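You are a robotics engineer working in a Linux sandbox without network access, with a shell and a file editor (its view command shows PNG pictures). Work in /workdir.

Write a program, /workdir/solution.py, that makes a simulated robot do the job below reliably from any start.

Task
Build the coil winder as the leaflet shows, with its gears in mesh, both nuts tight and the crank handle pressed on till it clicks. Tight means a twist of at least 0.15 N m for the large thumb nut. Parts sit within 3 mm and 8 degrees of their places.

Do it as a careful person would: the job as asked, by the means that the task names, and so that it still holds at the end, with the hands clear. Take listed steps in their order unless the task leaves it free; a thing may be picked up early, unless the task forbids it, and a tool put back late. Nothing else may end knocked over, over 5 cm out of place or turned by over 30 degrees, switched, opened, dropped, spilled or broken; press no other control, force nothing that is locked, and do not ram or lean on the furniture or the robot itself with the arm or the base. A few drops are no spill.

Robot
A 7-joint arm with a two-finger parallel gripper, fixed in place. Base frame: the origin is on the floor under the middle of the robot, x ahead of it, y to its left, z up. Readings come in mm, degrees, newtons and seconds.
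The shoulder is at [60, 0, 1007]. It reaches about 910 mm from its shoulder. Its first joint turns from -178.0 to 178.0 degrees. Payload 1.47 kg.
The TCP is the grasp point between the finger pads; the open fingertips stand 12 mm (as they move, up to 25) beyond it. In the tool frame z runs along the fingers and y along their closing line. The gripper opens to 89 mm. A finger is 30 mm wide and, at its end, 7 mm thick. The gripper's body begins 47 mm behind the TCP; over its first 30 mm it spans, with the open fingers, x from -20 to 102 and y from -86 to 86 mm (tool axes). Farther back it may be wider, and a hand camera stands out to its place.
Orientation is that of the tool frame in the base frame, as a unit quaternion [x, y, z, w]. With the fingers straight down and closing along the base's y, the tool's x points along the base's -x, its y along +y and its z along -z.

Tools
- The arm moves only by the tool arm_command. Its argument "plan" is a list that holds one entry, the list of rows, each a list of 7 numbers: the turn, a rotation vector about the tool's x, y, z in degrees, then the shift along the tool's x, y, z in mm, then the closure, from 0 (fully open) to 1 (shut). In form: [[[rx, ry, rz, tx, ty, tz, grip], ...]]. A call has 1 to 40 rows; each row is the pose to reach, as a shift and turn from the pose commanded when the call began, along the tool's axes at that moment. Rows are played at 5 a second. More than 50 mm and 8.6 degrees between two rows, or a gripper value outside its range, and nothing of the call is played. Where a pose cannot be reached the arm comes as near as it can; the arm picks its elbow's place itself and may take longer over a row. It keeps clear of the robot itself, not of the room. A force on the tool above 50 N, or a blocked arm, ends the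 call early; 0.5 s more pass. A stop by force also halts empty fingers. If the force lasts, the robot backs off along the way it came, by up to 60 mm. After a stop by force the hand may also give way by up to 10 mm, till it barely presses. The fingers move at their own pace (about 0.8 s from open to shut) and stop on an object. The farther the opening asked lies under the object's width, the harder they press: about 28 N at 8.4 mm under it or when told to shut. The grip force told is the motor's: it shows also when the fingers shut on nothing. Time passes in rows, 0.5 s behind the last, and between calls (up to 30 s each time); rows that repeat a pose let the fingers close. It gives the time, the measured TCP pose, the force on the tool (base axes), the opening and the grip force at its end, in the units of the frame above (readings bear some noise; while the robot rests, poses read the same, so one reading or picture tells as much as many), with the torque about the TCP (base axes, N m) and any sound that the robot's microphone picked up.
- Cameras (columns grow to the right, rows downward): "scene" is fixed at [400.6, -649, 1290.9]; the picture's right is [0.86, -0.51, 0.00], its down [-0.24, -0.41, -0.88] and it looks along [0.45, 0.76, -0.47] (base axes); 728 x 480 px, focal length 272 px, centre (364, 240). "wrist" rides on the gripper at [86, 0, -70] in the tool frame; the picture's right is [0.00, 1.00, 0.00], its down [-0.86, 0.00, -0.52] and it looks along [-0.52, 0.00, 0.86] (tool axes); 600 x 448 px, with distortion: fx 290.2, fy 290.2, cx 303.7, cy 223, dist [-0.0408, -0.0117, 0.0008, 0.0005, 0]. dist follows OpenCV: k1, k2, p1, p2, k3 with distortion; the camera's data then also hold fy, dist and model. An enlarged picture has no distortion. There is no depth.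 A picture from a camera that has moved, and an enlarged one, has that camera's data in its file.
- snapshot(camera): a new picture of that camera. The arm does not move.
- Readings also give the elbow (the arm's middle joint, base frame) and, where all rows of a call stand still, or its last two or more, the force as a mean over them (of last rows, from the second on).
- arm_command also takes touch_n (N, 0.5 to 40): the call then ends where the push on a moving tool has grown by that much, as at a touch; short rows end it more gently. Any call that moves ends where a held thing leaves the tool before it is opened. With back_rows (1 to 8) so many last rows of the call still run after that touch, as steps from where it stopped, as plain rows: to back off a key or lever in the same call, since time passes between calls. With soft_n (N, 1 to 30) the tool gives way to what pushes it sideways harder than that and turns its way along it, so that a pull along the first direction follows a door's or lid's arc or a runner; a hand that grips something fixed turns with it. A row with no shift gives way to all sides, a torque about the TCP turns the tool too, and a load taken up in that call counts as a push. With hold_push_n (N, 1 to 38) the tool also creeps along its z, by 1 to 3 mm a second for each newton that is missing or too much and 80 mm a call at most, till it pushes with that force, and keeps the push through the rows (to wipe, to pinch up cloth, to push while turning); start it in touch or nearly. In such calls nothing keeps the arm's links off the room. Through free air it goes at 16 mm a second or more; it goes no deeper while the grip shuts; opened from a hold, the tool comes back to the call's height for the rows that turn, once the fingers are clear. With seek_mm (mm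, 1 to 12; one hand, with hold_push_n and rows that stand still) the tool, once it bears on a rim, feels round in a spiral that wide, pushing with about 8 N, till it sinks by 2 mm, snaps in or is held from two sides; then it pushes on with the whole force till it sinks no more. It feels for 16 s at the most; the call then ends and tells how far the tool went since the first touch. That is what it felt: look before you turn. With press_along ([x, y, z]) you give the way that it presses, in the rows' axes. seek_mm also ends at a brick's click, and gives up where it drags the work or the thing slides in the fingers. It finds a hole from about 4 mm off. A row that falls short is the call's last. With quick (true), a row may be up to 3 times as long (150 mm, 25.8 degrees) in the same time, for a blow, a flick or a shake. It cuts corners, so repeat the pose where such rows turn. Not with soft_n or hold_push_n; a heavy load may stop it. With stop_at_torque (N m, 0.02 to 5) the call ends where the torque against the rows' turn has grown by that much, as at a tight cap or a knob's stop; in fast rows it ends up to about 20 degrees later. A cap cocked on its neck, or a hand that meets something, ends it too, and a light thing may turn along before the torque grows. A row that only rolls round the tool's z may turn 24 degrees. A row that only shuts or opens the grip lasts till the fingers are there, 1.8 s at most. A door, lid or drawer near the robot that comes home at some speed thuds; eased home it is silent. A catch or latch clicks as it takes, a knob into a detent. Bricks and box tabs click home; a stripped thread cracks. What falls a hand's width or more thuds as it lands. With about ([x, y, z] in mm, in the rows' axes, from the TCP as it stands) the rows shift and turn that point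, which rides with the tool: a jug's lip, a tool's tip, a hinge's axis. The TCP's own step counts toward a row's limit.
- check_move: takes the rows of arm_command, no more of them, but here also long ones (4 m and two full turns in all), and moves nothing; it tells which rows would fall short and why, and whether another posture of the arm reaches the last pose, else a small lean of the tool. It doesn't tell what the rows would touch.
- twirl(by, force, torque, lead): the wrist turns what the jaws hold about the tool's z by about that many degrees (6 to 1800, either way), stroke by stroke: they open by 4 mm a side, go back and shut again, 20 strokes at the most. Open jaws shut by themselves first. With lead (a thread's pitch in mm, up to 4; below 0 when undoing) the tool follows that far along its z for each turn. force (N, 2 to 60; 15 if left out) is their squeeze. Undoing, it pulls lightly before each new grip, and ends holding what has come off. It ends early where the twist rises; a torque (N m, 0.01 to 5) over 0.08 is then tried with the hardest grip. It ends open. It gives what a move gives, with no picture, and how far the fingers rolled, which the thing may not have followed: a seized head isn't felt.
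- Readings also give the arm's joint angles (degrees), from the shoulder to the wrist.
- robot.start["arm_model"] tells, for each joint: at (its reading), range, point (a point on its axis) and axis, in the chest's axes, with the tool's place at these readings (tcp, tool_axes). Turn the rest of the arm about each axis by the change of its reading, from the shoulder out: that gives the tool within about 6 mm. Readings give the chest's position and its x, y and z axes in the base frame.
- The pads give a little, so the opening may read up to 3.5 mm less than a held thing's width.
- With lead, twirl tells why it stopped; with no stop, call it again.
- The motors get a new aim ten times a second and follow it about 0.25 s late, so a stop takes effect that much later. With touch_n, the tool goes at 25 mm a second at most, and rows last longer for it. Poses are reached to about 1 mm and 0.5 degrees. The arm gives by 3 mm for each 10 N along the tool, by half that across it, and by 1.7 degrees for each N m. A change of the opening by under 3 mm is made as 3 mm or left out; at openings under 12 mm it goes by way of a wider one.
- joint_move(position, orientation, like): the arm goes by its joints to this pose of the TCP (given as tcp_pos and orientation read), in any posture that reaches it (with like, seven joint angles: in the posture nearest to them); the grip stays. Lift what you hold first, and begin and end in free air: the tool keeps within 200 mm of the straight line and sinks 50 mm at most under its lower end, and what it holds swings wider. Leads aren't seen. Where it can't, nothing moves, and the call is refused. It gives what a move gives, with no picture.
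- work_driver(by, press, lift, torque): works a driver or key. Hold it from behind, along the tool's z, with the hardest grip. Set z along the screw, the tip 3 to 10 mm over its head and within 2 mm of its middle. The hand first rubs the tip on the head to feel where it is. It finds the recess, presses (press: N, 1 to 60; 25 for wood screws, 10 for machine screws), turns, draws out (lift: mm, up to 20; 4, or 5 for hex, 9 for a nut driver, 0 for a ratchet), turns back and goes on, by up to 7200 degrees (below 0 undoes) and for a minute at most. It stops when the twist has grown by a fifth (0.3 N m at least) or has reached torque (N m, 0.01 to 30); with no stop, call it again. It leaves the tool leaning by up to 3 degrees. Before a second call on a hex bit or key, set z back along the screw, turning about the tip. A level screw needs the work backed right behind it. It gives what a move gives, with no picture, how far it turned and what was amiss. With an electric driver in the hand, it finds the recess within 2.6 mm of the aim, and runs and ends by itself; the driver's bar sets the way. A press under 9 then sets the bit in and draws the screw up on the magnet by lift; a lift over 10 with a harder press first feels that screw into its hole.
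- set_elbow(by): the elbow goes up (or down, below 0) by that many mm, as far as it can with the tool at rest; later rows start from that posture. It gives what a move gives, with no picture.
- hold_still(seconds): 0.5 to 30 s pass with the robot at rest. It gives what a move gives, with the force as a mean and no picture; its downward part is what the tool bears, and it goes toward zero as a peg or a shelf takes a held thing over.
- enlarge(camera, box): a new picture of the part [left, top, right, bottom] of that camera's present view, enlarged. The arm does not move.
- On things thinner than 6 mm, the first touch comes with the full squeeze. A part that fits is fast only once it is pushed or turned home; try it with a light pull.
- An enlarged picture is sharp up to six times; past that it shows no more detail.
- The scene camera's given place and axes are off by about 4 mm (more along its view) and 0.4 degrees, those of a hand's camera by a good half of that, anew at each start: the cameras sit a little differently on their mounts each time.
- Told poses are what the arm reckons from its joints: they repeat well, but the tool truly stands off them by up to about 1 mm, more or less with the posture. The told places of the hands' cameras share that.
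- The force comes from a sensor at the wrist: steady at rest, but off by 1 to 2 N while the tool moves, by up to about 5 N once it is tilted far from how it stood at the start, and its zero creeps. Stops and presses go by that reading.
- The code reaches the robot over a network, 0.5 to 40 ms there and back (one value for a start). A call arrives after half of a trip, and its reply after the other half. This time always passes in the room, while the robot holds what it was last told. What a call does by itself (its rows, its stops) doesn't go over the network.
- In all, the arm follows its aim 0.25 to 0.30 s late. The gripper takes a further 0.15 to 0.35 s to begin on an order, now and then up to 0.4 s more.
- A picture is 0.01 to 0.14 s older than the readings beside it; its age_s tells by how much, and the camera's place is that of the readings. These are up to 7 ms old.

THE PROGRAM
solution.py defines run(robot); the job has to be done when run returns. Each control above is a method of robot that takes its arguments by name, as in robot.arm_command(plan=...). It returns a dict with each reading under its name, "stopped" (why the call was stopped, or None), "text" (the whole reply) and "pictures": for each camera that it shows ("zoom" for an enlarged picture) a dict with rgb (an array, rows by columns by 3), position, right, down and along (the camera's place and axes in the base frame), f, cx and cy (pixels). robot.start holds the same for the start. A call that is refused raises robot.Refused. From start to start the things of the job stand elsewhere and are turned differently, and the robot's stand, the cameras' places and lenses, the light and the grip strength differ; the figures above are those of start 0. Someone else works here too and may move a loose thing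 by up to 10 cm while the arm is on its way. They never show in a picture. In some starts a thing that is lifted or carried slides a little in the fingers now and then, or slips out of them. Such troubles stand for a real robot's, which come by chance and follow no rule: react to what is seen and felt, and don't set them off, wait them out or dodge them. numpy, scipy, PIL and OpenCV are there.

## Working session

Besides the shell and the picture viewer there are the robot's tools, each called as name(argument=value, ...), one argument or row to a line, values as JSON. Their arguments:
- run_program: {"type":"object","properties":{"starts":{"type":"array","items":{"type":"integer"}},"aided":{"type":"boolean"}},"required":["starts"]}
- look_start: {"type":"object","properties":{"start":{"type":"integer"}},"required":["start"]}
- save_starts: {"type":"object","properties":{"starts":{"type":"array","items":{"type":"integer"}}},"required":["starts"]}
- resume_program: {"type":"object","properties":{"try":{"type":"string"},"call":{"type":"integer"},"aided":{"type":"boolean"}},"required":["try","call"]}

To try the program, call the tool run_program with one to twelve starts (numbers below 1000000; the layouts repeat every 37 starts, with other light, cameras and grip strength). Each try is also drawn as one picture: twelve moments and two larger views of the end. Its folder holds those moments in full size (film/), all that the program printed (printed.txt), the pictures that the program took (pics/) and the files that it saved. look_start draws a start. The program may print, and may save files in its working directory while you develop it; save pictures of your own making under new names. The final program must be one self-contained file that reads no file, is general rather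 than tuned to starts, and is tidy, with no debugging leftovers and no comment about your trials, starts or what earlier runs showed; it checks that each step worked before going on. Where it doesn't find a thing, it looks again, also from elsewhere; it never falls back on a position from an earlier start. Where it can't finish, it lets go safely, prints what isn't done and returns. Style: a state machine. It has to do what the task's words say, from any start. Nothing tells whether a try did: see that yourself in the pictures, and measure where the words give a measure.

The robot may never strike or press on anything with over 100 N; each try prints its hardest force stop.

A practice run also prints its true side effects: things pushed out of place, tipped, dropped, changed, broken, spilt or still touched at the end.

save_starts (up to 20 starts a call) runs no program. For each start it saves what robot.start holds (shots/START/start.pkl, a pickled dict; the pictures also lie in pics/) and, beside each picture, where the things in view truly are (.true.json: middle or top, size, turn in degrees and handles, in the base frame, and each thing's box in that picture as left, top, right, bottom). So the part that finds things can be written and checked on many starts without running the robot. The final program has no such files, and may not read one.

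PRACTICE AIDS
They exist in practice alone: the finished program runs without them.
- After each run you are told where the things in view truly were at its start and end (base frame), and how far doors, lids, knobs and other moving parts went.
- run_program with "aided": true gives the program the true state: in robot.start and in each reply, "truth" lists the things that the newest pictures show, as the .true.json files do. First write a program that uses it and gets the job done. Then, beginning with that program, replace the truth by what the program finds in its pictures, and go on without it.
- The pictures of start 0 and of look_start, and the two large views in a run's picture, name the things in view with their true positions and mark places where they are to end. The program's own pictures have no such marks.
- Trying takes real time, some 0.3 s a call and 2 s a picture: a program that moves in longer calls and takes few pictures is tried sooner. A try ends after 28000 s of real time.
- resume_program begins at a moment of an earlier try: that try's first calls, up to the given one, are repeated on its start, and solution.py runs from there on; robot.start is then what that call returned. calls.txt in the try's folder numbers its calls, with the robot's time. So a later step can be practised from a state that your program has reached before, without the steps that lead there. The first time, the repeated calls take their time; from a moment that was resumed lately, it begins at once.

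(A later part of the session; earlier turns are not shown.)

```bash
cd /workdir && cat src/60_job.py
```

```text
# ---------------------------------------------------------------- the job

SURVEY = ((470, -10, 15), (470, 35, 15), (470, 80, 15), (660, 88, 20), (660, 58, 20), (660, 25, 20), (660, -10, 20))


def survey_pose(radius, azimuth, lean):
    return hand_at(SHOULDER + radius * direction(azimuth) + 38 * UP, 0, lean)


class Job:
    """A state machine: each state is a method that returns the next one, or None at the end."""

    def __init__(self, robot):
        self.robot, self.arm, self.room = robot, Arm(robot), Room()
        self.step = None
        self.part = None  # the pose of the step's part on the bench
        self.grasp = None
        self.held = None  # the pose of the step's part in the tool frame
        self.seat = None  # the pose that the step's part is to have
        self.rejected = []
        self.setbacks = 0

    def advance(self, state):
        try:
            return state()
        except (Setback, self.robot.Refused) as trouble:
            print(f'setback: {trouble}')
            say(f'SETBACK {trouble}')
            return None

    # ------------------------------------------------------------ helpers

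    def outline(self):
        """Points of the hand and of what it holds, in the tool frame."""
        points = hand_points(round(self.arm.opening))[0]
        return points if self.held is None else np.r_[points, apply(self.held, self.step.kind.hull)]

    def go(self, goal):
        """Travels over the things on the bench to goal."""
        self.arm.follow(*self.room.route(self.arm.aim, goal, self.outline()))
        self.arm.lift_elbow()

    def load(self):
        return [] if self.held is None else [(self.step.kind.shape, self.arm.tool @ self.held)]

    def glance(self):
        """Looks at the bench, and renews the patches that are in good view."""
        room, view = self.room, self.arm.view()
        others = room.things() + self.load()

        def in_view(blob):
            rim = blob.centre + np.array([(blob.length / 2 + 8) * direction(a) for a in range(0, 360, 45)])
            near = apart(blob.centre, view.eye) < 1.3 * (view.eye[2] - BENCH_Z)
            return near and view.inside(view.project(rim)).all() and view.unhidden(rim, others).all()

        room.blobs = merge_blobs([b for b in room.blobs if not in_view(b)] + find_blobs(view, room.wall, others))
        return view

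    def candidates(self):
        """The patches that may be the step's part, the likeliest first."""
        kind = self.step.kind

        def unlikeness(blob):
            size = math.log(blob.area / kind.area)
            return 2 * abs(size) + apart(blob.centre, self.room.base[:3, 3]) / 400

        blobs = [b for b in self.room.loose() if b.colour == kind.colour and 0.2 < b.area / kind.area < 2.5
                 and all(k is not kind or apart(b.centre, place) > 15 for k, place in self.rejected)]
        return sorted(blobs, key=unlikeness)

    def vantage(self, point):
        """A tool pose from which the camera has a good look at a point on the bench."""
        kind = self.step.kind
        grasp = direct_grasp(self.room, self.step, upright(point)) if kind is not HANDLE else Grasp(np.inf)
        if grasp.cost < 12:
            return shifted(grasp.tool, HOVER * UP)
        tools = np.concatenate([around(point + HOVER * UP, YAWS) @ standing_hold(kind, lean) for lean in (0, 15, 30, 45)])
        costs = self.room.cost(tools, kind.opening) + (hand_angles(tools)[1] / 20) ** 2
        return self.room.cleared(tools[costs.argmin()], self.outline(), self.room.ceiling())

    def measure_held(self):
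        arm, kind = self.arm, self.step.kind
        views = arm.zooms(kind, arm.tool @ self.held)
        fit = fit_held(views, kind, views[0].tool @ self.held)
        if fit.quality < kind.good:
            raise Setback(f'the {kind.name} is not seen between the fingers')
        self.held = inverse(views[0].tool) @ fit.T

    def handiest(self, seats, costs=0):
        """The one of these poses at which the held part is best put down."""
        costs = costs + self.room.cost(seats @ inverse(self.held), self.step.kind.opening - 5)
        if not np.isfinite(costs.min()):
            raise Setback(f'there is no way to put down the {self.step.kind.name} as it is held')
        return seats[costs.argmin()]

    def lookout(self, seat):
        """A tool pose near seat from which the held part does not hide its place."""
        room, step, tool = self.room, self.step, seat @ inverse(self.held)
        probes = apply(seat, list(itertools.product((-12, 0, 12), (-12, 0, 12), (0, step.tip - step.seat))))
        raised = shifted(tool, (room.ceiling() - seat[2, 3]) * UP)
        eye, back, options = MOUNT[:3, 3], inverse(self.held), [(99.0, raised)]
        for reach, angle in itertools.product((25, 40, 55, 70), range(0, 360, 30)):
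            T = shifted(raised, reach * direction(angle))
            if stretch(T) < LONGEST + 4 and room.wall_clearance(apply(T, self.outline())).min() > 10:
                local = apply(inverse(T), probes)
                hidden = finger_shape(round(self.arm.opening)).hides(local, eye, 1.0)
                hidden |= step.kind.shape.hides(apply(back, local), apply(back, eye), 1.0)
                local = apply(inverse(MOUNT), local)
                hidden |= (np.abs(local[:, :2] / local[:, 2:]) > (0.95, 0.7)).any(1)
                options.append((10 * hidden.mean() + apart(apply(T, eye), seat[:3, 3]) / 80 + reach / 100, T))
        return min(options, key=lambda option: option[0])[1]

    def measure_place(self):
        """Measures anew what the held part is to go on, and how its mate is turned."""
        arm, room, step = self.arm, self.room, self.step
        on_mate = step.kind in (WHEEL, BOBBIN, HANDLE)
        if not on_mate:
            places = (-STUD, 0, STUD) if step.kind is PLATE else (step.x,)
            views = [arm.zoom(apply(room.base, (x, 0, (step.seat + step.tip) / 2)), 28) for x in places]
            fit = refine(views, BASE, self.home, (1, 1, 0.2, 0.01, 0.01, 0.3 if step.kind is PLATE else 0.05),
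                         room.things()[1:] + self.load(), (1.5, 1.0, 0.6, 0.4, 0.3, 0.3))
            if fit.quality < 0.4:
                raise Setback('the base is not seen where it was')
            room.base = fit.T
        if step.mate:
            kind, known = step.mate.kind, room.fitted[step.mate]
            others = room.things(step.mate) + self.load()
            view = arm.zoom(apply(room.base @ known, (0, 0, kind.height - 6)), 20 if on_mate and kind is not WHEEL else 34)
            fit = fit_turned(view, kind, room.base @ known, (1, 1, 0.2, 0.01, 0.01, 3), others)
            if fit.quality < 0.4:
                raise Setback(f'the {kind.name} is not seen in its place')
            if on_mate:
                room.base = shifted(room.base, fit.T[:3, 3] - apply(room.base, known[:3, 3]))
            room.fitted[step.mate] = upright(known[:3, 3], yaw_of(inverse(room.base) @ fit.T))

    def over_seat(self):
        """How far the held part is above its seat."""
        return (self.arm.tool @ self.held)[2, 3] - self.seat[2, 3]

    # ------------------------------------------------------------ states

    def survey(self):
        """Looks over the whole bench from high up."""
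        arm, room = self.arm, self.room
        arm.move(shifted(arm.tool, (1090 - arm.tool[2, 3]) * UP))
        arm.jump(shifted(survey_pose(*SURVEY[0]), 45 * UP), (-10, 0, 0, 110, 0, 55, 0))
        views = []
        for place in SURVEY:
            arm.move(survey_pose(*place))
            views.append(arm.view())
        room.wall = room.wall or find_wall(views)
        room.blobs = merge_blobs([blob for view in views for blob in find_blobs(view, room.wall, room.things())])
        return self.find_base if room.base is None else self.locate

    def find_base(self):
        """Measures the base, and with it how the camera sits on the hand."""
        arm, room = self.arm, self.room
        for guess in base_guesses(room.blobs):
            middle = apply(guess, (0, 0, 20))
            tool = room.cleared(hand_at(middle + 90 * UP, 0, 0), np.array([135 * direction(a) for a in YAWS]), 0)
            over = max(0.0, stretch(tool) - LONGEST + 15)
            position = tool[:3, 3] - over * direction(heading(middle - SHOULDER))
            views = []
            for twist in (-110, 0, 110):
                self.go(hand_at(position, twist, 0))
                views.append(arm.zoom(middle, 65))
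            correction, fit = calibrate(views, guess)
            if fit.quality > 0.6:
                arm.correction, room.base = correction, upright(fit.T[:3, 3], yaw_of(fit.T))
                self.home = room.base
                return self.next_step
        raise Setback('the base is not found')

    def next_step(self):
        self.step = next((step for step in STEPS if step not in self.room.fitted), None)
        return self.locate if self.step else None

    def locate(self):
        """Goes over the likeliest patch and measures the part there."""
        arm, room, kind = self.arm, self.room, self.step.kind
        blobs = self.candidates()
        if not blobs:
            raise Setback(f'the {kind.name} is not found')
        expected = blobs[0]
        arm.grip = 1 - kind.opening / FULL_OPENING
        self.go(self.vantage(expected.centre))
        view = self.glance()
        blob = min(self.candidates(), key=lambda b: apart(b.centre, expected.centre), default=None)
        if blob is None or apart(blob.centre, expected.centre) > 30:
            return self.locate
        if kind is PLATE:
            fit = fit_standing(view, kind, upright(expected.centre + 12 * UP, expected.angle), 20, room.things())
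        else:
            guess = upright((blob if blob.doubt < 2 else expected).centre)
            view = arm.zoom(apply(guess, kind.spots[0][0]), kind.spots[0][1] + 8)
            fits = [fit_standing(view, kind, guess, 10, room.things())]
            if kind is HANDLE:
                fits.append(fit_lying(view, kind, guess[:3, 3], 10, room.things()))
            fit = max(fits, key=lambda f: f.quality)
        if fit.quality < kind.good:
            self.rejected.append((kind, blob.centre))
            return self.locate
        self.part, self.grasp = fit.T, choose_grasp(room, self.step, fit.T)
        if self.grasp.tool is None:
            raise Setback(f'there is no way to take the {kind.name}')
        return self.pick

    def pick(self):
        """Takes the part and lifts it."""
        arm, kind, tool = self.arm, self.step.kind, self.grasp.tool
        self.go(shifted(tool, HOVER * UP))
        if arm.feel(tool, 6, 5.0):
            raise Setback(f'the fingers met something on their way to the {kind.name}')
        arm.settle(tool)
        views = arm.zooms(kind, self.part)
        sigma = (1, 1, 1, 0.01, 0.01, 2 if kind.period else 0.01)
        fit = refine(views, kind.shape, self.part, sigma, (), (1.5, 1.0, 0.5, 0.3, 0.3))
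        if fit.quality < kind.good:
            raise Setback(f'the {kind.name} is no longer there')
        arm.shut()
        if not -4.5 < arm.opening - kind.width < 2:
            raise Setback(f'the fingers did not close on the {kind.name}')
        self.held = inverse(views[0].tool) @ fit.T
        self.held[1, 3] = 0.0
        middle = apply(fit.T, (0, 0, kind.height / 2))
        self.room.blobs = [b for b in self.room.blobs if b.colour != kind.colour or b.distance(middle) > 3]
        arm.rise(HOVER)
        self.measure_held()
        return self.aim if self.grasp.rests is None else self.set_down

    def set_down(self):
        """Puts the part on a free spot, to take it anew."""
        arm, kind = self.arm, self.step.kind
        rest = self.handiest(self.grasp.rests)
        self.go(shifted(rest @ inverse(self.held), HOVER * UP))
        self.measure_held()
        tool = rest @ inverse(self.held)
        if not arm.feel(shifted(tool, 3 * UP), 6, 5.0):
            arm.feel(shifted(tool, -3 * UP), 2, 0.8)
        arm.open_to(kind.opening)
        self.held = None
        arm.rise(HOVER)
        self.glance()
        return self.locate

    def aim(self):
        """Brings the part to just over its place."""
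        arm, room, step = self.arm, self.room, self.step
        seats, costs = room.seats(step)
        if step.kind is NUT:
            seat = stroke(room, seats[0, :3, 3], inverse(self.held))[0][0] @ self.held
        else:
            seat = self.handiest(seats, costs)
        self.go(self.lookout(seat))
        self.measure_held()
        self.measure_place()
        self.seat = min(room.seats(step)[0], key=lambda T: abs(wrap(yaw_of(T) - yaw_of(seat))))
        tool = self.seat @ inverse(self.held)
        arm.move(shifted(tool, (arm.aim[2, 3] - tool[2, 3]) * UP), shifted(tool, (step.tip - step.seat + 6) * UP))
        self.measure_held()
        arm.settle(shifted(self.seat @ inverse(self.held), (step.tip - step.seat + 2) * UP))
        return {NUT: self.screw}.get(step.kind, self.insert)

    def insert(self):
        arm, step = self.arm, self.step
        tool = self.seat @ inverse(self.held)
        arm.feel(shifted(tool, -2 * UP), 5, 1.5)
        say('left', arm.tool[:3, 3] - tool[:3, 3])
        if self.over_seat() > 1.2:
            arm.seek(10, 3)
            say('left', arm.tool[:3, 3] - tool[:3, 3])
        if self.over_seat() > 1.5:
            raise Setback(f'the {step.kind.name} stops {self.over_seat():.1f} mm over its seat')
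        return self.release

    def screw(self):
        """Runs the nut down its stud, stroke by stroke."""
        arm, foot = self.arm, self.seat[:3, 3]
        arm.feel(self.seat @ inverse(self.held), 4, 1.0)
        say('left', self.over_seat())
        tools = stroke(self.room, foot, inverse(self.held))[0]
        sweep, height, turned = 7.5 * (len(tools) - 1), self.over_seat() - 0.5, 0.0
        while turned < 9 * 360:
            sinking = np.linspace(height, height - sweep / 360 - 0.4, len(tools))
            resisted = arm.play([shifted(T, z * UP) for T, z in zip(tools, sinking)], stop_at_torque=0.08)
            reached = int(np.argmax([np.trace(T[:3, :3].T @ arm.tool[:3, :3]) for T in tools]))
            turned += max(7.5 * reached, 60)
            arm.open_to(NUT.opening - 5)
            height = 1.0
            back = [shifted(T, height * UP) for T in tools[:reached + 1][::-3]]
            arm.play(back + [shifted(tools[0], height * UP)] * 2, quick=True)
            if resisted and self.tighten(tools[0]):
                return self.release
            arm.shut()
        raise Setback('the nut does not come tight')

    def tighten(self, tool):
        """One slow stroke from the tool pose; returns whether the nut has then borne the twist wanted."""
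        arm, foot = self.arm, self.seat[:3, 3]
        zero = arm.twist
        arm.shut()
        poses = [spun(arm.aim, -angle, foot) for angle in np.arange(1.2, 36, 1.2)]
        stopped = arm.play(poses, stop_at_torque=max(0.24 - (arm.twist - zero), 0.05))
        return (stopped and 'torque' in stopped) or arm.twist - zero > 0.19

    def release(self):
        arm, room, step = self.arm, self.room, self.step
        arm.open_to(step.kind.opening - 5)
        self.held = None
        room.fitted[step] = inverse(room.base) @ self.seat
        arm.rise(45)
        return self.check

    def check(self):
        arm, room, step = self.arm, self.room, self.step
        kind, T = step.kind, room.base @ room.fitted[step]
        fit = refine(arm.zooms(kind, T), kind.shape, T, (1, 1, 2, 0.01, 0.01, 3 if kind.period else 0.01),
                     room.things(step), (1.5, 1.0, 0.6, 0.4, 0.3, 0.3))
        room.fitted[step] = upright(room.fitted[step][:3, 3], yaw_of(inverse(room.base) @ fit.T))
        return self.next_step


def run(robot):
    job = Job(robot)
    state = job.survey
    while state:
        state = job.advance(state)
```

```bash
cd /workdir && cat src/50_arm.py src/45_grasps.py
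```

```text
# ---------------------------------------------------------------- the arm


class Setback(Exception):
    """A step did not work out."""


def resampled(poses, mm, degrees, eased=True):
    """Poses along the way through the given ones (without the first), at most mm and degrees apart."""
    steps = [difference(b, a) for a, b in zip(poses, poses[1:])]
    lengths = [max(np.linalg.norm(s[:3]) / mm, math.degrees(np.linalg.norm(s[3:])) / degrees, 1e-6) for s in steps]
    marks = np.r_[0, np.cumsum(lengths)]
    count = math.ceil(marks[-1] * (1.3 if eased else 1.0))
    shares = np.arange(1, count + 1) / count
    if eased:
        shares = (shares + (1 - np.cos(np.pi * shares)) / 2) / 2
    places = np.minimum(np.interp(shares * marks[-1], marks, np.arange(len(marks))), len(steps) - 1e-9)
    return [nudged(poses[int(place)], steps[int(place)] * (place % 1)) for place in places]


class Arm:
    """Moves the hand and takes pictures, in terms of poses in the base frame."""

    def __init__(self, robot):
        self.robot = robot
        self.correction = np.eye(4)
        self.grip = 1 - robot.start['gripper_width'] / FULL_OPENING
        self.lens = None
        self._take(robot.start)

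    def _take(self, reply, aim=None):
        """Notes a reply; aim, the pose that rows count from, is the measured one unless it is known better."""
        self.reply = reply
        self.opening = float(reply['gripper_width'])
        self.tool = pose(Rotation.from_quat(reply['orientation']).as_matrix(), reply['tcp_pos'])
        known = aim is not None and not reply['stopped'] and np.linalg.norm(difference(aim, self.tool)[:3]) < 2.0
        self.aim = nudged(aim, 0.3 * difference(self.tool, aim)) if known else self.tool
        return reply

    @property
    def force(self):
        return np.array(self.reply.get('mean force', self.reply['force']), float)

    @property
    def twist(self):
        """The torque on the hand about the vertical, which a nut's resistance raises."""
        return self.reply['wrist_torque'][2]

    @property
    def clicked(self):
        return 'click' in self.reply['text']

    def view(self):
        """The wrist camera's whole picture."""
        self.lens = View(self.robot.snapshot(camera='wrist')['pictures']['wrist'], self.correction, round(self.opening))
        return self.lens

    def zoom(self, centre, radius):
        """An enlarged picture of the ball of this radius about centre."""
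        lens = self.lens or self.view()
        x, y, depth = apply(inverse(self.tool @ MOUNT @ self.correction), centre)
        scale, size = lens.f / max(depth, 30.0), np.array([lens.width, lens.height], float)
        half = np.minimum(np.array([1.34, 1.0]) * max(37.0, radius * scale), size / 2)
        middle = np.clip((lens.cx + x * scale, lens.cy + y * scale), half, size - half)
        box = [int(round(v)) for v in np.r_[middle - half, middle + half]]
        picture = self.robot.enlarge(camera='wrist', box=box)['pictures']['zoom']
        return View(picture, self.correction, round(self.opening))

    def zooms(self, kind, T):
        return [self.zoom(apply(T, centre), radius) for centre, radius in kind.spots]

    def rows(self, poses):
        steps = [inverse(self.aim) @ T for T in poses]
        grip = float(np.clip(self.grip, 0, 1))
        return [[*np.degrees(vector_of(S[:3, :3])).tolist(), *S[:3, 3].tolist(), grip] for S in steps]

    def play(self, poses, **options):
        """Goes through the poses; returns why it stopped early, or None."""
        for first in range(0, len(poses), 40):
            batch = poses[first:first + 40]
            reply = self._take(self.robot.arm_command(plan=[self.rows(batch)], **options), batch[-1])
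            if reply['stopped']:
                return reply['stopped']
        return None

    def follow(self, *ways, mm=30.0, degrees=6.0):
        """Goes through free air along each of the ways, a list of poses, slowing down between them."""
        poses, start = [], self.aim
        for way in ways:
            poses += resampled([start] + list(way), mm, degrees)
            start = way[-1]
        stopped = self.play(poses + [start])
        if stopped:
            raise Setback(f'the arm stopped on its way: {stopped}')

    def move(self, *goals, **options):
        self.follow(*([goal] for goal in goals), **options)

    def rise(self, height):
        self.move(shifted(self.aim, height * UP), mm=15.0)

    def settle(self, goal):
        """Moves to goal, and again if the arm ends far off."""
        for _ in range(2):
            error = difference(goal, self.tool)
            if np.linalg.norm(error[:3]) < 0.8 and math.degrees(np.linalg.norm(error[3:])) < 0.25:
                return
            self.move(goal, mm=15.0)

    def feel(self, goal, newtons, mm):
        """Goes towards goal by mm a row until it touches something; returns whether it did."""
        return self.play(resampled([self.aim, goal], mm, 2.0, eased=False), touch_n=newtons) is not None

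    def seek(self, newtons, mm):
        """Presses straight down, feeling round for a way in."""
        self.play([self.aim] * 2, hold_push_n=newtons, seek_mm=mm, press_along=(-self.aim[2, :3]).tolist())

    def open_to(self, opening):
        self.grip = 1 - min(opening, FULL_OPENING) / FULL_OPENING
        self.play([self.aim] * 2)

    def shut(self):
        self.grip = 1.0
        self.play([self.aim] * 2)

    def lift_elbow(self):
        """Brings the elbow back to the top when it has wandered to one side."""
        sideways = direction(heading(wrist_joint(self.tool)) + 90)
        if abs((self.reply['elbow'] - SHOULDER) @ sideways) > 70:
            self._take(self.robot.set_elbow(by=150))

    def jump(self, goal, like):
        """Goes by the joints, to the posture nearest to like."""
        self._take(self.robot.joint_move(position=goal[:3, 3].tolist(), like=[float(a) for a in like],
                                         orientation=Rotation.from_matrix(goal[:3, :3]).as_quat().tolist()))
# ---------------------------------------------------------------- choosing grasps

YAWS = np.arange(0, 360, 10.0)


class Grasp:
    """A tool pose at which to take a part; with rests, it is set down at one of those poses and taken anew."""

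    def __init__(self, cost, tool=None, rests=None):
        self.cost, self.tool, self.rests = cost, tool, rests


def standing_hold(kind, lean, along=0.0):
    """The tool's pose on a standing part that has the camera on its +x side."""
    rotation = hand_rotation(0, lean)
    height = kind.floor + 8 * math.cos(math.radians(lean)) + 15 * abs(math.sin(math.radians(lean)))
    return pose(rotation, (along, 0, height) - rotation @ (0, 0, tip_reach(kind.width) - 8))


def around(foot, yaws):
    return np.array([upright(foot, yaw) for yaw in yaws])


def standing_grasps(room, kind, T, leans):
    """For each way to hold the part standing at T: the hold, the tool poses and their costs."""
    yaws = yaw_of(T) + (np.array([0, 180]) if kind is PLATE else YAWS)
    for lean, along in itertools.product(leans, (0, -8, 8, -16, 16) if kind is PLATE else (0,)):
        hold = standing_hold(kind, lean, along)
        tools = around(T[:3, 3], yaws) @ hold
        yield hold, tools, room.cost(tools, kind.opening, T[:3, 3]) + (lean / 12) ** 2 + (along / 8) ** 2


def stroke(room, foot, hold):
    """The tool poses of the longest clockwise turn of a nut at foot, and a cost for it."""
    yaws = heading(foot - SHOULDER) - heading(hold[:3, 1]) - 90 + np.arange(135, -136, -7.5)
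    tools = around(foot, yaws) @ hold
    costs = room.cost(tools, NUT.opening - 5)
    runs = [list(run) for free, run in itertools.groupby(range(len(yaws)), lambda k: costs[k] < 9) if free]
    run = max(runs, key=len, default=[])
    return tools[run], (costs[run].mean() / 2 + 40 / len(run) if len(run) > 4 else np.inf)


def direct_grasp(room, step, T):
    """The best grasp of the part standing at T with which it can also be put in its place."""
    kind, best = step.kind, Grasp(np.inf)
    seats, seat_costs = room.seats(step)
    foot, turns = seats[0, :3, 3], np.array([yaw_of(seat) - yaw_of(T) for seat in seats])
    for hold, tools, costs in standing_grasps(room, kind, T, (0, 4, 8, 12, 16, 20, -5, -10, -15)):
        if costs.min() >= best.cost:
            continue
        if kind is NUT:
            at_place = np.full(72, stroke(room, foot, hold)[1])
        else:
            at_place = room.cost(around(foot, np.arange(0, 360, 5.0)) @ hold, kind.opening - 5)
        for tool, cost in zip(tools, costs):
            yaws = heading(tool[:3, 1]) + 90 + turns
            cost += (at_place[np.round(yaws / 5).astype(int) % 72] + seat_costs).min()
            if cost < best.cost:
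                best = Grasp(cost, tool)
    return best


def free_spots(room, kind, T):
    """Clear places on the bench, between the part at T and the base, with a cost for each."""
    sideways = np.cross(UP, room.wall.normal)
    middle = apply(T, (0, 0, kind.height / 2))
    ends = sorted([middle @ sideways, room.base[:3, 3] @ sideways])
    spots = np.array([(room.wall.distance - gap) * room.wall.normal + s * sideways + BENCH_Z * UP
                      for gap in range(90, 300, 20) for s in np.arange(ends[0] - 60, ends[1] + 61, 20)])
    clearance = np.min([next(BASE.clearances(apply(inverse(room.base), spots)))] +
                       [blob.distance(spots) for blob in room.loose() if blob.distance(middle) > 3], axis=0)
    radius = np.linalg.norm(spots[:, :2] - SHOULDER[:2], axis=1)
    costs = shortfall(clearance - kind.width / 2, 45, 15) + shortfall(715 - radius, 40, 0)
    costs += shortfall(radius, 520, 380) + shortfall(room.wall.gap(spots), 140, 60)
    costs += np.linalg.norm(spots - T[:3, 3], axis=1) / 300
    order = np.argsort(costs)[:12]
    return [(spots[k], costs[k]) for k in order if np.isfinite(costs[k])]


def best_rest(room, kind, T, options):
    """The best of the options, each a cost, a tool pose on the part at T and a function from a spot to rests."""
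    best, spots, middle = Grasp(np.inf), free_spots(room, kind, T), apply(T, (0, 0, kind.height / 2))
    for cost, tool, rests_at in sorted(options, key=lambda option: option[0]):
        for spot, spot_cost in spots:
            if cost + spot_cost < best.cost:
                rests = rests_at(spot)
                total = cost + spot_cost + room.cost(rests @ inverse(T) @ tool, kind.opening, middle).min()
                if total < best.cost:
                    best = Grasp(total, tool, rests)
    return best


def standing_rests(spot):
    return around(spot, YAWS)


def fetching_grasp(room, kind, T):
    """The best grasp of the part standing at T with which it can be set down within easy reach."""
    grasps = standing_grasps(room, kind, T, (0, 10, 20, 25, 30, 35, 40, 45, -10, -20))
    return best_rest(room, kind, T, [(costs.min(), tools[costs.argmin()], standing_rests) for _, tools, costs in grasps])


def lying_grasp(room, kind, T):
    """The best grasp of the part lying at T with which it can be stood up, or else be laid down more handily."""
    axis, tip = direction(heading(T[:3, 2])), tip_reach(kind.width)
    middle = apply(T, (0, 0, kind.height / 2))

    def lying_rests(spot):
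        start = np.array([*middle[:2], BENCH_Z])
        turns = [heading(spot - SHOULDER) - heading(axis) + side for side in (-90, -60, 60, 90)]
        return np.array([shifted(spun(T, angle, start), spot - start) for angle in turns])

    options = []
    for side, lean in itertools.product((1, -1), (-32, -25, -10, 0, 15, 30, 45, 58, 65)):
        rotation = hand_rotation(heading(side * axis), lean)
        corners = np.array([(-15, 0, tip), (15, 0, tip)]) @ rotation.T
        stands = -33 < lean + 90 * side < 66
        along = 2.5 - (corners @ axis).min() if stands else 0.6 * kind.height - corners.mean(0) @ axis
        position = T[:3, 3] + along * axis
        tool = pose(rotation, (*position[:2], BENCH_Z + 1.5 - corners[:, 2].min()))
        cost = room.cost([tool], kind.opening, middle)[0]
        options.append((cost, tool, standing_rests) if stands else (cost + 14 + (lean / 20) ** 2, tool, lying_rests))
    return best_rest(room, kind, T, options)


def choose_grasp(room, step, T):
    if tilt_of(T) > 45:
        return lying_grasp(room, step.kind, T)
    grasp = direct_grasp(room, step, T)
    if grasp.cost > 12:
        fetch = fetching_grasp(room, step.kind, T)
        if fetch.cost + 8 < grasp.cost:
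            return fetch
    return grasp
```

```bash
cd /workdir && cat src/00_head.py src/10_geometry.py src/20_shapes.py src/25_parts.py
```

```text
"""Builds the coil winder of the leaflet."""
import functools
import itertools
import math

import cv2
import numpy as np
from scipy.optimize import least_squares
from scipy.spatial.transform import Rotation
# ---------------------------------------------------------------- poses (4 x 4, mm)

UP = np.array([0.0, 0.0, 1.0])


def pose(rotation=None, position=(0.0, 0.0, 0.0)):
    T = np.eye(4)
    if rotation is not None:
        T[:3, :3] = rotation
    T[:3, 3] = position
    return T


def turn(axis, degrees):
    """Rotation matrix about 'x', 'y' or 'z'."""
    c, s = math.cos(math.radians(degrees)), math.sin(math.radians(degrees))
    return np.array({'x': [[1, 0, 0], [0, c, -s], [0, s, c]],
                     'y': [[c, 0, s], [0, 1, 0], [-s, 0, c]],
                     'z': [[c, -s, 0], [s, c, 0], [0, 0, 1]]}[axis], float)


def upright(position, yaw=0.0):
    return pose(turn('z', yaw), position)


def inverse(T):
    return pose(T[:3, :3].T, -T[:3, :3].T @ T[:3, 3])


def apply(T, points):
    return np.asarray(points, float) @ T[:3, :3].T + T[:3, 3]


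def shifted(T, offset):
    """T moved by an offset in the base frame."""
    return pose(T[:3, :3], T[:3, 3] + offset)


def spun(T, degrees, centre):
    """T turned about the vertical through centre."""
    R = turn('z', degrees)
    return pose(R @ T[:3, :3], centre + R @ (T[:3, 3] - centre))


def rotation_of(vector):
    return cv2.Rodrigues(np.asarray(vector, float))[0]


def vector_of(rotation):
    return Rotation.from_matrix(rotation).as_rotvec()


def nudged(T, step):
    """T shifted by step[:3] and turned about its origin by step[3:] (radians, base axes)."""
    return pose(rotation_of(step[3:]) @ T[:3, :3], T[:3, 3] + step[:3])


def difference(A, B):
    """The step that nudges B onto A."""
    return np.r_[A[:3, 3] - B[:3, 3], vector_of(A[:3, :3] @ B[:3, :3].T)]


def heading(vector):
    return math.degrees(math.atan2(vector[1], vector[0]))


def direction(degrees):
    return turn('z', degrees)[:, 0]


def yaw_of(T):
    return heading(T[:3, 0])


def tilt_of(T):
    return math.degrees(math.acos(np.clip(T[2, 2], -1.0, 1.0)))


def wrap(degrees, period=360.0):
    return (degrees + period / 2) % period - period / 2


def apart(a, b):
    """Horizontal distance between two points."""
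    return math.hypot(a[0] - b[0], a[1] - b[1])


def hand_rotation(yaw, lean=0.0):
    """Fingers down with the camera towards `yaw`; `lean` swings the fingertips to the camera's side."""
    return turn('z', yaw) @ turn('x', 180) @ turn('y', lean)
# ---------------------------------------------------------------- shapes


class Shape:
    """A rigid thing as the camera sees it: sharp edges, round walls and the solids that hide them."""

    def __init__(self):
        self.points = np.zeros((0, 3))
        self.tangents = np.zeros((0, 3))
        self.walls = []
        self.cylinders = []
        self.boxes = []

    def _add(self, points, tangents):
        self.points = np.r_[self.points, points]
        self.tangents = np.r_[self.tangents, tangents]
        return self

    def ring(self, radius, z, count=40, x=0.0, y=0.0):
        a = np.arange(count) * 2 * np.pi / count
        return self._add(np.c_[x + radius * np.cos(a), y + radius * np.sin(a), np.full(count, z)],
                         np.c_[-np.sin(a), np.cos(a), np.zeros(count)])

    def line(self, start, end, count, margin=0.15):
        start, end = np.array(start, float), np.array(end, float)
        along = np.linspace(margin, 1 - margin, count)[:, None] if count > 1 else np.array([[0.5]])
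        tangent = (end - start) / np.linalg.norm(end - start)
        return self._add(start + along * (end - start), np.tile(tangent, (count, 1)))

    def hexagon(self, across_flats, z, down_to=None):
        """A hexagon with a corner on the x axis, and its upright edges as far as down_to."""
        corners = [direction(60 * k) * across_flats / math.sqrt(3) for k in range(7)]
        for a, b in zip(corners, corners[1:]):
            self.line(a + z * UP, b + z * UP, 8)
            if down_to is not None:
                self.line(a + z * UP, a + down_to * UP, 5)
        return self

    def rectangle(self, half_x, half_y, z):
        for side in (-1, 1):
            self.line((-half_x, side * half_y, z), (half_x, side * half_y, z), 50, 0.03)
            self.line((side * half_x, -half_y, z), (side * half_x, half_y, z), 20, 0.08)
        return self

    def teeth(self, count, first, z, flank):
        """The flanks of a gear with a tooth at the angle `first`; flank lists (radius, half thickness)."""
        for k, side in itertools.product(range(count), (-1, 1)):
            corners = [turn('z', first + 360 * k / count) @ (r, side * half, z) for r, half in flank]
            for a, b in zip(corners, corners[1:]):
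                self.line(a, b, 1)
        return self

    def cylinder(self, radius, z0, z1, x=0.0, y=0.0, outline=True):
        self.cylinders.append((x, y, radius, z0, z1))
        if outline:
            self.walls.append((x, y, radius, z0, z1))
        return self

    def box(self, low, high):
        self.boxes.append((np.array(low, float), np.array(high, float)))
        return self

    def edges(self, eye):
        """Edge points and their tangents, with the outlines of the round walls as seen from eye."""
        points, tangents = [self.points], [self.tangents]
        for x, y, radius, z0, z1 in self.walls:
            distance = math.hypot(eye[0] - x, eye[1] - y)
            if distance < 1.5 * radius:
                continue
            z = np.linspace(z0 + 0.5, z1 - 0.5, 14 if z1 - z0 > 5.5 else 3)
            for side in (-1, 1):
                a = math.atan2(eye[1] - y, eye[0] - x) + side * math.acos(radius / distance)
                rim = [x + radius * math.cos(a), y + radius * math.sin(a)]
                points.append(np.c_[np.tile(rim, (len(z), 1)), z])
                tangents.append(np.tile(UP, (len(z), 1)))
        return np.concatenate(points), np.concatenate(tangents)

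    def hides(self, points, eye, grow):
        """Which points the solids, grown by `grow`, hide from eye (all in the shape's frame)."""
        ray = eye - points
        ray[np.abs(ray) < 1e-9] = 1e-9
        hidden = np.zeros(len(points), bool)
        for x, y, radius, z0, z1 in self.cylinders:
            a, b = (z0 - grow - points[:, 2]) / ray[:, 2], (z1 + grow - points[:, 2]) / ray[:, 2]
            near, far = np.maximum(np.minimum(a, b), 0), np.minimum(np.maximum(a, b), 1)
            offset, flat = points[:, :2] - (x, y), ray[:, :2]
            closest = np.clip(-(offset * flat).sum(1) / (flat * flat).sum(1), near, far)
            miss = np.linalg.norm(offset + closest[:, None] * flat, axis=1)
            hidden |= (near < far) & (miss < radius + grow)
        for low, high in self.boxes:
            a, b = (low - grow - points) / ray, (high + grow - points) / ray
            hidden |= np.maximum(np.minimum(a, b).max(1), 0) < np.minimum(np.maximum(a, b).min(1), 1)
        return hidden

    def clearances(self, points):
        """For each solid, carried down to the ground, how far the points are outside it."""
        def outside(beside, above):
            return np.hypot(np.maximum(beside, 0), np.maximum(above, 0)) + np.minimum(np.maximum(beside, above), 0)

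        x, y, z = np.moveaxis(points, -1, 0)
        for centre_x, centre_y, radius, _, top in self.cylinders:
            yield outside(np.hypot(x - centre_x, y - centre_y) - radius, z - top)
        for low, high in self.boxes:
            yield outside(np.maximum(np.maximum(low[0] - x, x - high[0]), np.maximum(low[1] - y, y - high[1])),
                          z - high[2])
# ---------------------------------------------------------------- the kit (mm; origins at the middle of the foot)

BENCH_Z = 730.0
BENCH_DEPTH = 345.0  # from the leaflets' feet to the front edge
LEAFLET_TOP = 1000.0
AXLE = 38.43  # from one gear pin to the next
STUD = 88.1  # from the middle of the base to a stud
CRANK = 20.0  # from the middle of the wheel to its pin
BIG_FLANK = ((23.6, 1.66), (25.0, 1.66), (26.5, 1.22), (28.0, 0.6))
SMALL_FLANK = ((10.2, 1.6), (11.0, 1.7), (12.3, 1.45), (13.6, 0.6))


def base_shape():
    """The orange pin is on the -x side."""
    shape = Shape().box((-106, -45, 0), (106, 45, 12))
    for x in (-AXLE, 0.0, AXLE):
        shape.ring(14.2, 12, 48, x).ring(6.9, 13, 24, x).cylinder(3, 13, 45, x)
        shape.ring(3, 44.8, 16, x).ring(2, 45.8, 16, x)
    for x in (-STUD, STUD):
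        shape.ring(3, 12, 16, x).cylinder(3, 12, 44, x).cylinder(2.6, 44, 50.5, x, outline=False)
        shape.ring(2, 50.7, 24, x)
    return shape


def gear_shape(teeth, z, keyed):
    """A gear's upper face, with a tooth (big gears) or a gap (small ones) on the x axis.

    Without keyed, only what looks the same however it is turned.
    """
    flank, root = (BIG_FLANK, 23.5) if teeth == 26 else (SMALL_FLANK, 9.5)
    shape = Shape().cylinder(flank[-1][0], z - 10, z, outline=False)
    if not keyed:
        return shape.ring(root, z, 60).ring(flank[-1][0] - 0.6, z, 30)
    if teeth == 26:
        for k in range(6):
            shape.ring(3.5, z, 14, *(16 * direction(60 * k)[:2]))
    return shape.teeth(teeth, 0 if teeth == 26 else 15, z, flank)


def shaft_gear_shape(teeth, shoulder, keyed=True):
    top = shoulder + 12
    shape = gear_shape(teeth, 10, keyed).cylinder(8, 10, shoulder - 0.5).cylinder(6, shoulder, top, outline=False)
    shape.ring(8, 10).ring(8, shoulder - 0.6).ring(3.08, top, 32)
    return shape.hexagon(12.08, top, shoulder) if keyed else shape.ring(6.4, top, 24)


def double_gear_shape(keyed=True):
    return gear_shape(26, 22, keyed).ring(3.08, 22, 32).cylinder(13.7, 0, 12, outline=False)


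def riser_shape():
    return Shape().ring(7.6, 12).ring(3.55, 12, 24).ring(8, 11.55).ring(8, 0).cylinder(8, 0, 11.6)


def pillar_shape():
    return Shape().ring(8.6, 26, 48).ring(9, 25.6, 48).ring(3.2, 25.6, 24).ring(9, 0.4).cylinder(9, 0, 25.6)


def nut_shape():
    shape = Shape().ring(10.9, 13, 48).ring(3.6, 13, 24).ring(11.45, 12.5).ring(11.45, 3.3)
    return shape.cylinder(11.45, 3.2, 12.6).cylinder(9, 0, 3.2, outline=False)


def plate_shape():
    shape = Shape().box((-102, -18, 0), (102, 18, 6)).rectangle(102, 18, 6).ring(3.55, 6, 24)
    for side in (-1, 1):
        shape.ring(8.55, 6, 40, side * AXLE).ring(3.55, 6, 24, side * STUD)
    return shape


def wheel_shape(keyed=True):
    shape = Shape().ring(28, 12, 60).ring(29, 11, 60).ring(29, 0.3, 60).cylinder(29, 0, 11)
    shape.cylinder(28, 11, 12, outline=False)
    if not keyed:
        return shape.ring(6.6, 12, 24)
    return shape.hexagon(12.45, 12).ring(2, 26, 20, CRANK).ring(3, 12, 16, CRANK).cylinder(3, 12, 25, CRANK)


def bobbin_shape(keyed=True):
    shape = Shape().cylinder(12, 3, 29).ring(12, 3)
    for z in (0, 29):
        shape.ring(19, z, 48).ring(19, z + 3, 48).cylinder(19, z, z + 3)
    return shape.hexagon(12.45, 32) if keyed else shape.ring(6.6, 32, 24)


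def handle_shape():
    shape = Shape().cylinder(8, 0, 16.3).cylinder(9, 19.6, 24.7).cylinder(7.8, 16.3, 19.6, outline=False)
    return shape.cylinder(6.5, 24.7, 27, outline=False).ring(8, 0).ring(9, 24.7).ring(6.6, 27).ring(8, 16.3)


class Kind:
    """A sort of part.

    The fingers take it across `width`, with their tips `floor` above its foot. From above it makes
    a patch of this `colour` and `area`. It looks the same after a turn by `period` (0 if round).
    """

    def __init__(self, name, build, radius, height, width, floor, colour, area, period=0):
        self.name, self.radius, self.height, self.width, self.floor = name, radius, height, width, floor
        self.colour, self.area, self.period = colour, area, period
        self.shape = build()
        self.rough = build(keyed=False) if period and name != 'plate' else self.shape
        self.opening = round(width + 14)
        self.good = 0.35 if colour == 'black' else 0.5
        if name == 'plate':
            self.hull = np.array(list(itertools.product((-102, 102), (-18, 18), (0, height))), float)
            self.spots = [((x, 0, height), 36) for x in (-63, 63)]
        else:
            self.hull = np.array([radius * direction(a) + z * UP for a in range(0, 360, 45) for z in (0, height)])
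            self.spots = [((0, 0, height / 2), math.hypot(radius, height / 2) + 3)]


ORANGE = Kind('orange gear', functools.partial(shaft_gear_shape, 26, 32.5), 28, 44.5, 16, 15, 'orange', 2650, 180)
TEAL = Kind('teal gear', double_gear_shape, 28, 22, 55.7, 11.5, 'teal', 2650, 180)
YELLOW = Kind('yellow gear', functools.partial(shaft_gear_shape, 12, 20.5), 13.7, 32.5, 16, 12, 'yellow', 800, 60)
RISER = Kind('riser', riser_shape, 8, 12, 16, 2, 'purple', 270)
PILLAR = Kind('pillar', pillar_shape, 9, 26, 18, 8, 'white', 290)
PLATE = Kind('plate', plate_shape, 104, 6, 36, -1, 'orange', 7700, 180)
NUT = Kind('nut', nut_shape, 11.5, 13, 23, 3, 'yellow', 530)
WHEEL = Kind('wheel', wheel_shape, 29, 26, 58, 2, 'red', 2950, 360)
BOBBIN = Kind('bobbin', bobbin_shape, 19, 32, 38, 2, 'blue', 1400, 60)
HANDLE = Kind('handle', handle_shape, 9, 27, 17, 7, 'black', 370)
BASE = base_shape()


class Step:
    """A part and its place: x along the base, the height of its seat and of the tip that it goes over.

    mate is the step whose part it has to be turned to suit.
    """

    def __init__(self, name, kind, x, seat, tip, mate=None):
        self.name, self.kind, self.x, self.seat, self.tip, self.mate = name, kind, x, seat, tip, mate


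CRANK_GEAR = Step('the orange gear on its pin', ORANGE, -AXLE, 13, 45.8)
DOUBLE_GEAR = Step('the teal gear on the middle pin', TEAL, 0, 13, 45.8, CRANK_GEAR)
SPINDLE_GEAR = Step('the yellow gear on the riser', YELLOW, AXLE, 25, 45.8, DOUBLE_GEAR)
HAND_WHEEL = Step('the wheel on the orange gear', WHEEL, -AXLE, 45.5, 57.5, CRANK_GEAR)
STEPS = [
    CRANK_GEAR,
    Step('the riser on the yellow pin', RISER, AXLE, 13, 45.8),
    DOUBLE_GEAR,
    SPINDLE_GEAR,
    Step('the pillar at the orange end', PILLAR, -STUD, 12, 50.7),
    Step('the pillar at the yellow end', PILLAR, STUD, 12, 50.7),
    Step('the top plate', PLATE, 0, 38, 57.5),
    Step('the nut at the orange end', NUT, -STUD, 44, 50.7),
    Step('the nut at the yellow end', NUT, STUD, 44, 50.7),
    HAND_WHEEL,
    Step('the bobbin on the yellow gear', BOBBIN, AXLE, 45.5, 57.5, SPINDLE_GEAR),
    Step('the handle on the wheel', HANDLE, -AXLE, 57.5, 71.5, HAND_WHEEL),
]

# ---------------------------------------------------------------- the hand

FULL_OPENING = 88.8


def tip_reach(opening):
    """How far the fingertips stand beyond the TCP."""
    return 24.9 - 54 + math.sqrt(54 ** 2 - (opening / 2 - 10) ** 2)


@functools.lru_cache(maxsize=None)
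def finger_shape(opening):
    shape, tip, half = Shape(), tip_reach(opening), opening / 2
    for width, thickness, start, end in ((15, 7, 0, 20), (15, 14, 20, 40), (18, 30, 40, 56), (20, 46, 56, 100)):
        shape.box((-width, half, tip - end), (width, half + thickness, tip - start))
        shape.box((-width, -half - thickness, tip - end), (width, -half, tip - start))
    return shape.box((-35, -70, -110), (35, 70, -50))


@functools.lru_cache(maxsize=None)
def hand_points(opening):
    """Points on the hand's surface, and the room to leave about each."""
    tip, half = tip_reach(max(opening - 14, 0)), opening / 2
    fingers, body = [], []
    for side in (-1, 1):
        for back, thickness, width in ((0, 7, 15), (10, 7, 15), (20, 9, 15), (30, 14, 15), (42, 24, 18), (56, 38, 20)):
            fingers += itertools.product(np.linspace(-width, width, 5), (side * half, side * (half + thickness)),
                                         [tip - back])
        body += itertools.product((-20, 20), (0, side * (half + 42)), (-47, -77))
        body += itertools.product((40, 70, 102), (0, side * 25, side * 50), (-47, -100))
    body += [48 * direction(a) - back * UP for a in range(0, 360, 45) for back in (100, 150, 200, 250, 300)]
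    return np.array(fingers + body, float), np.r_[np.zeros(len(fingers)), np.full(len(body), 7.0)]
```

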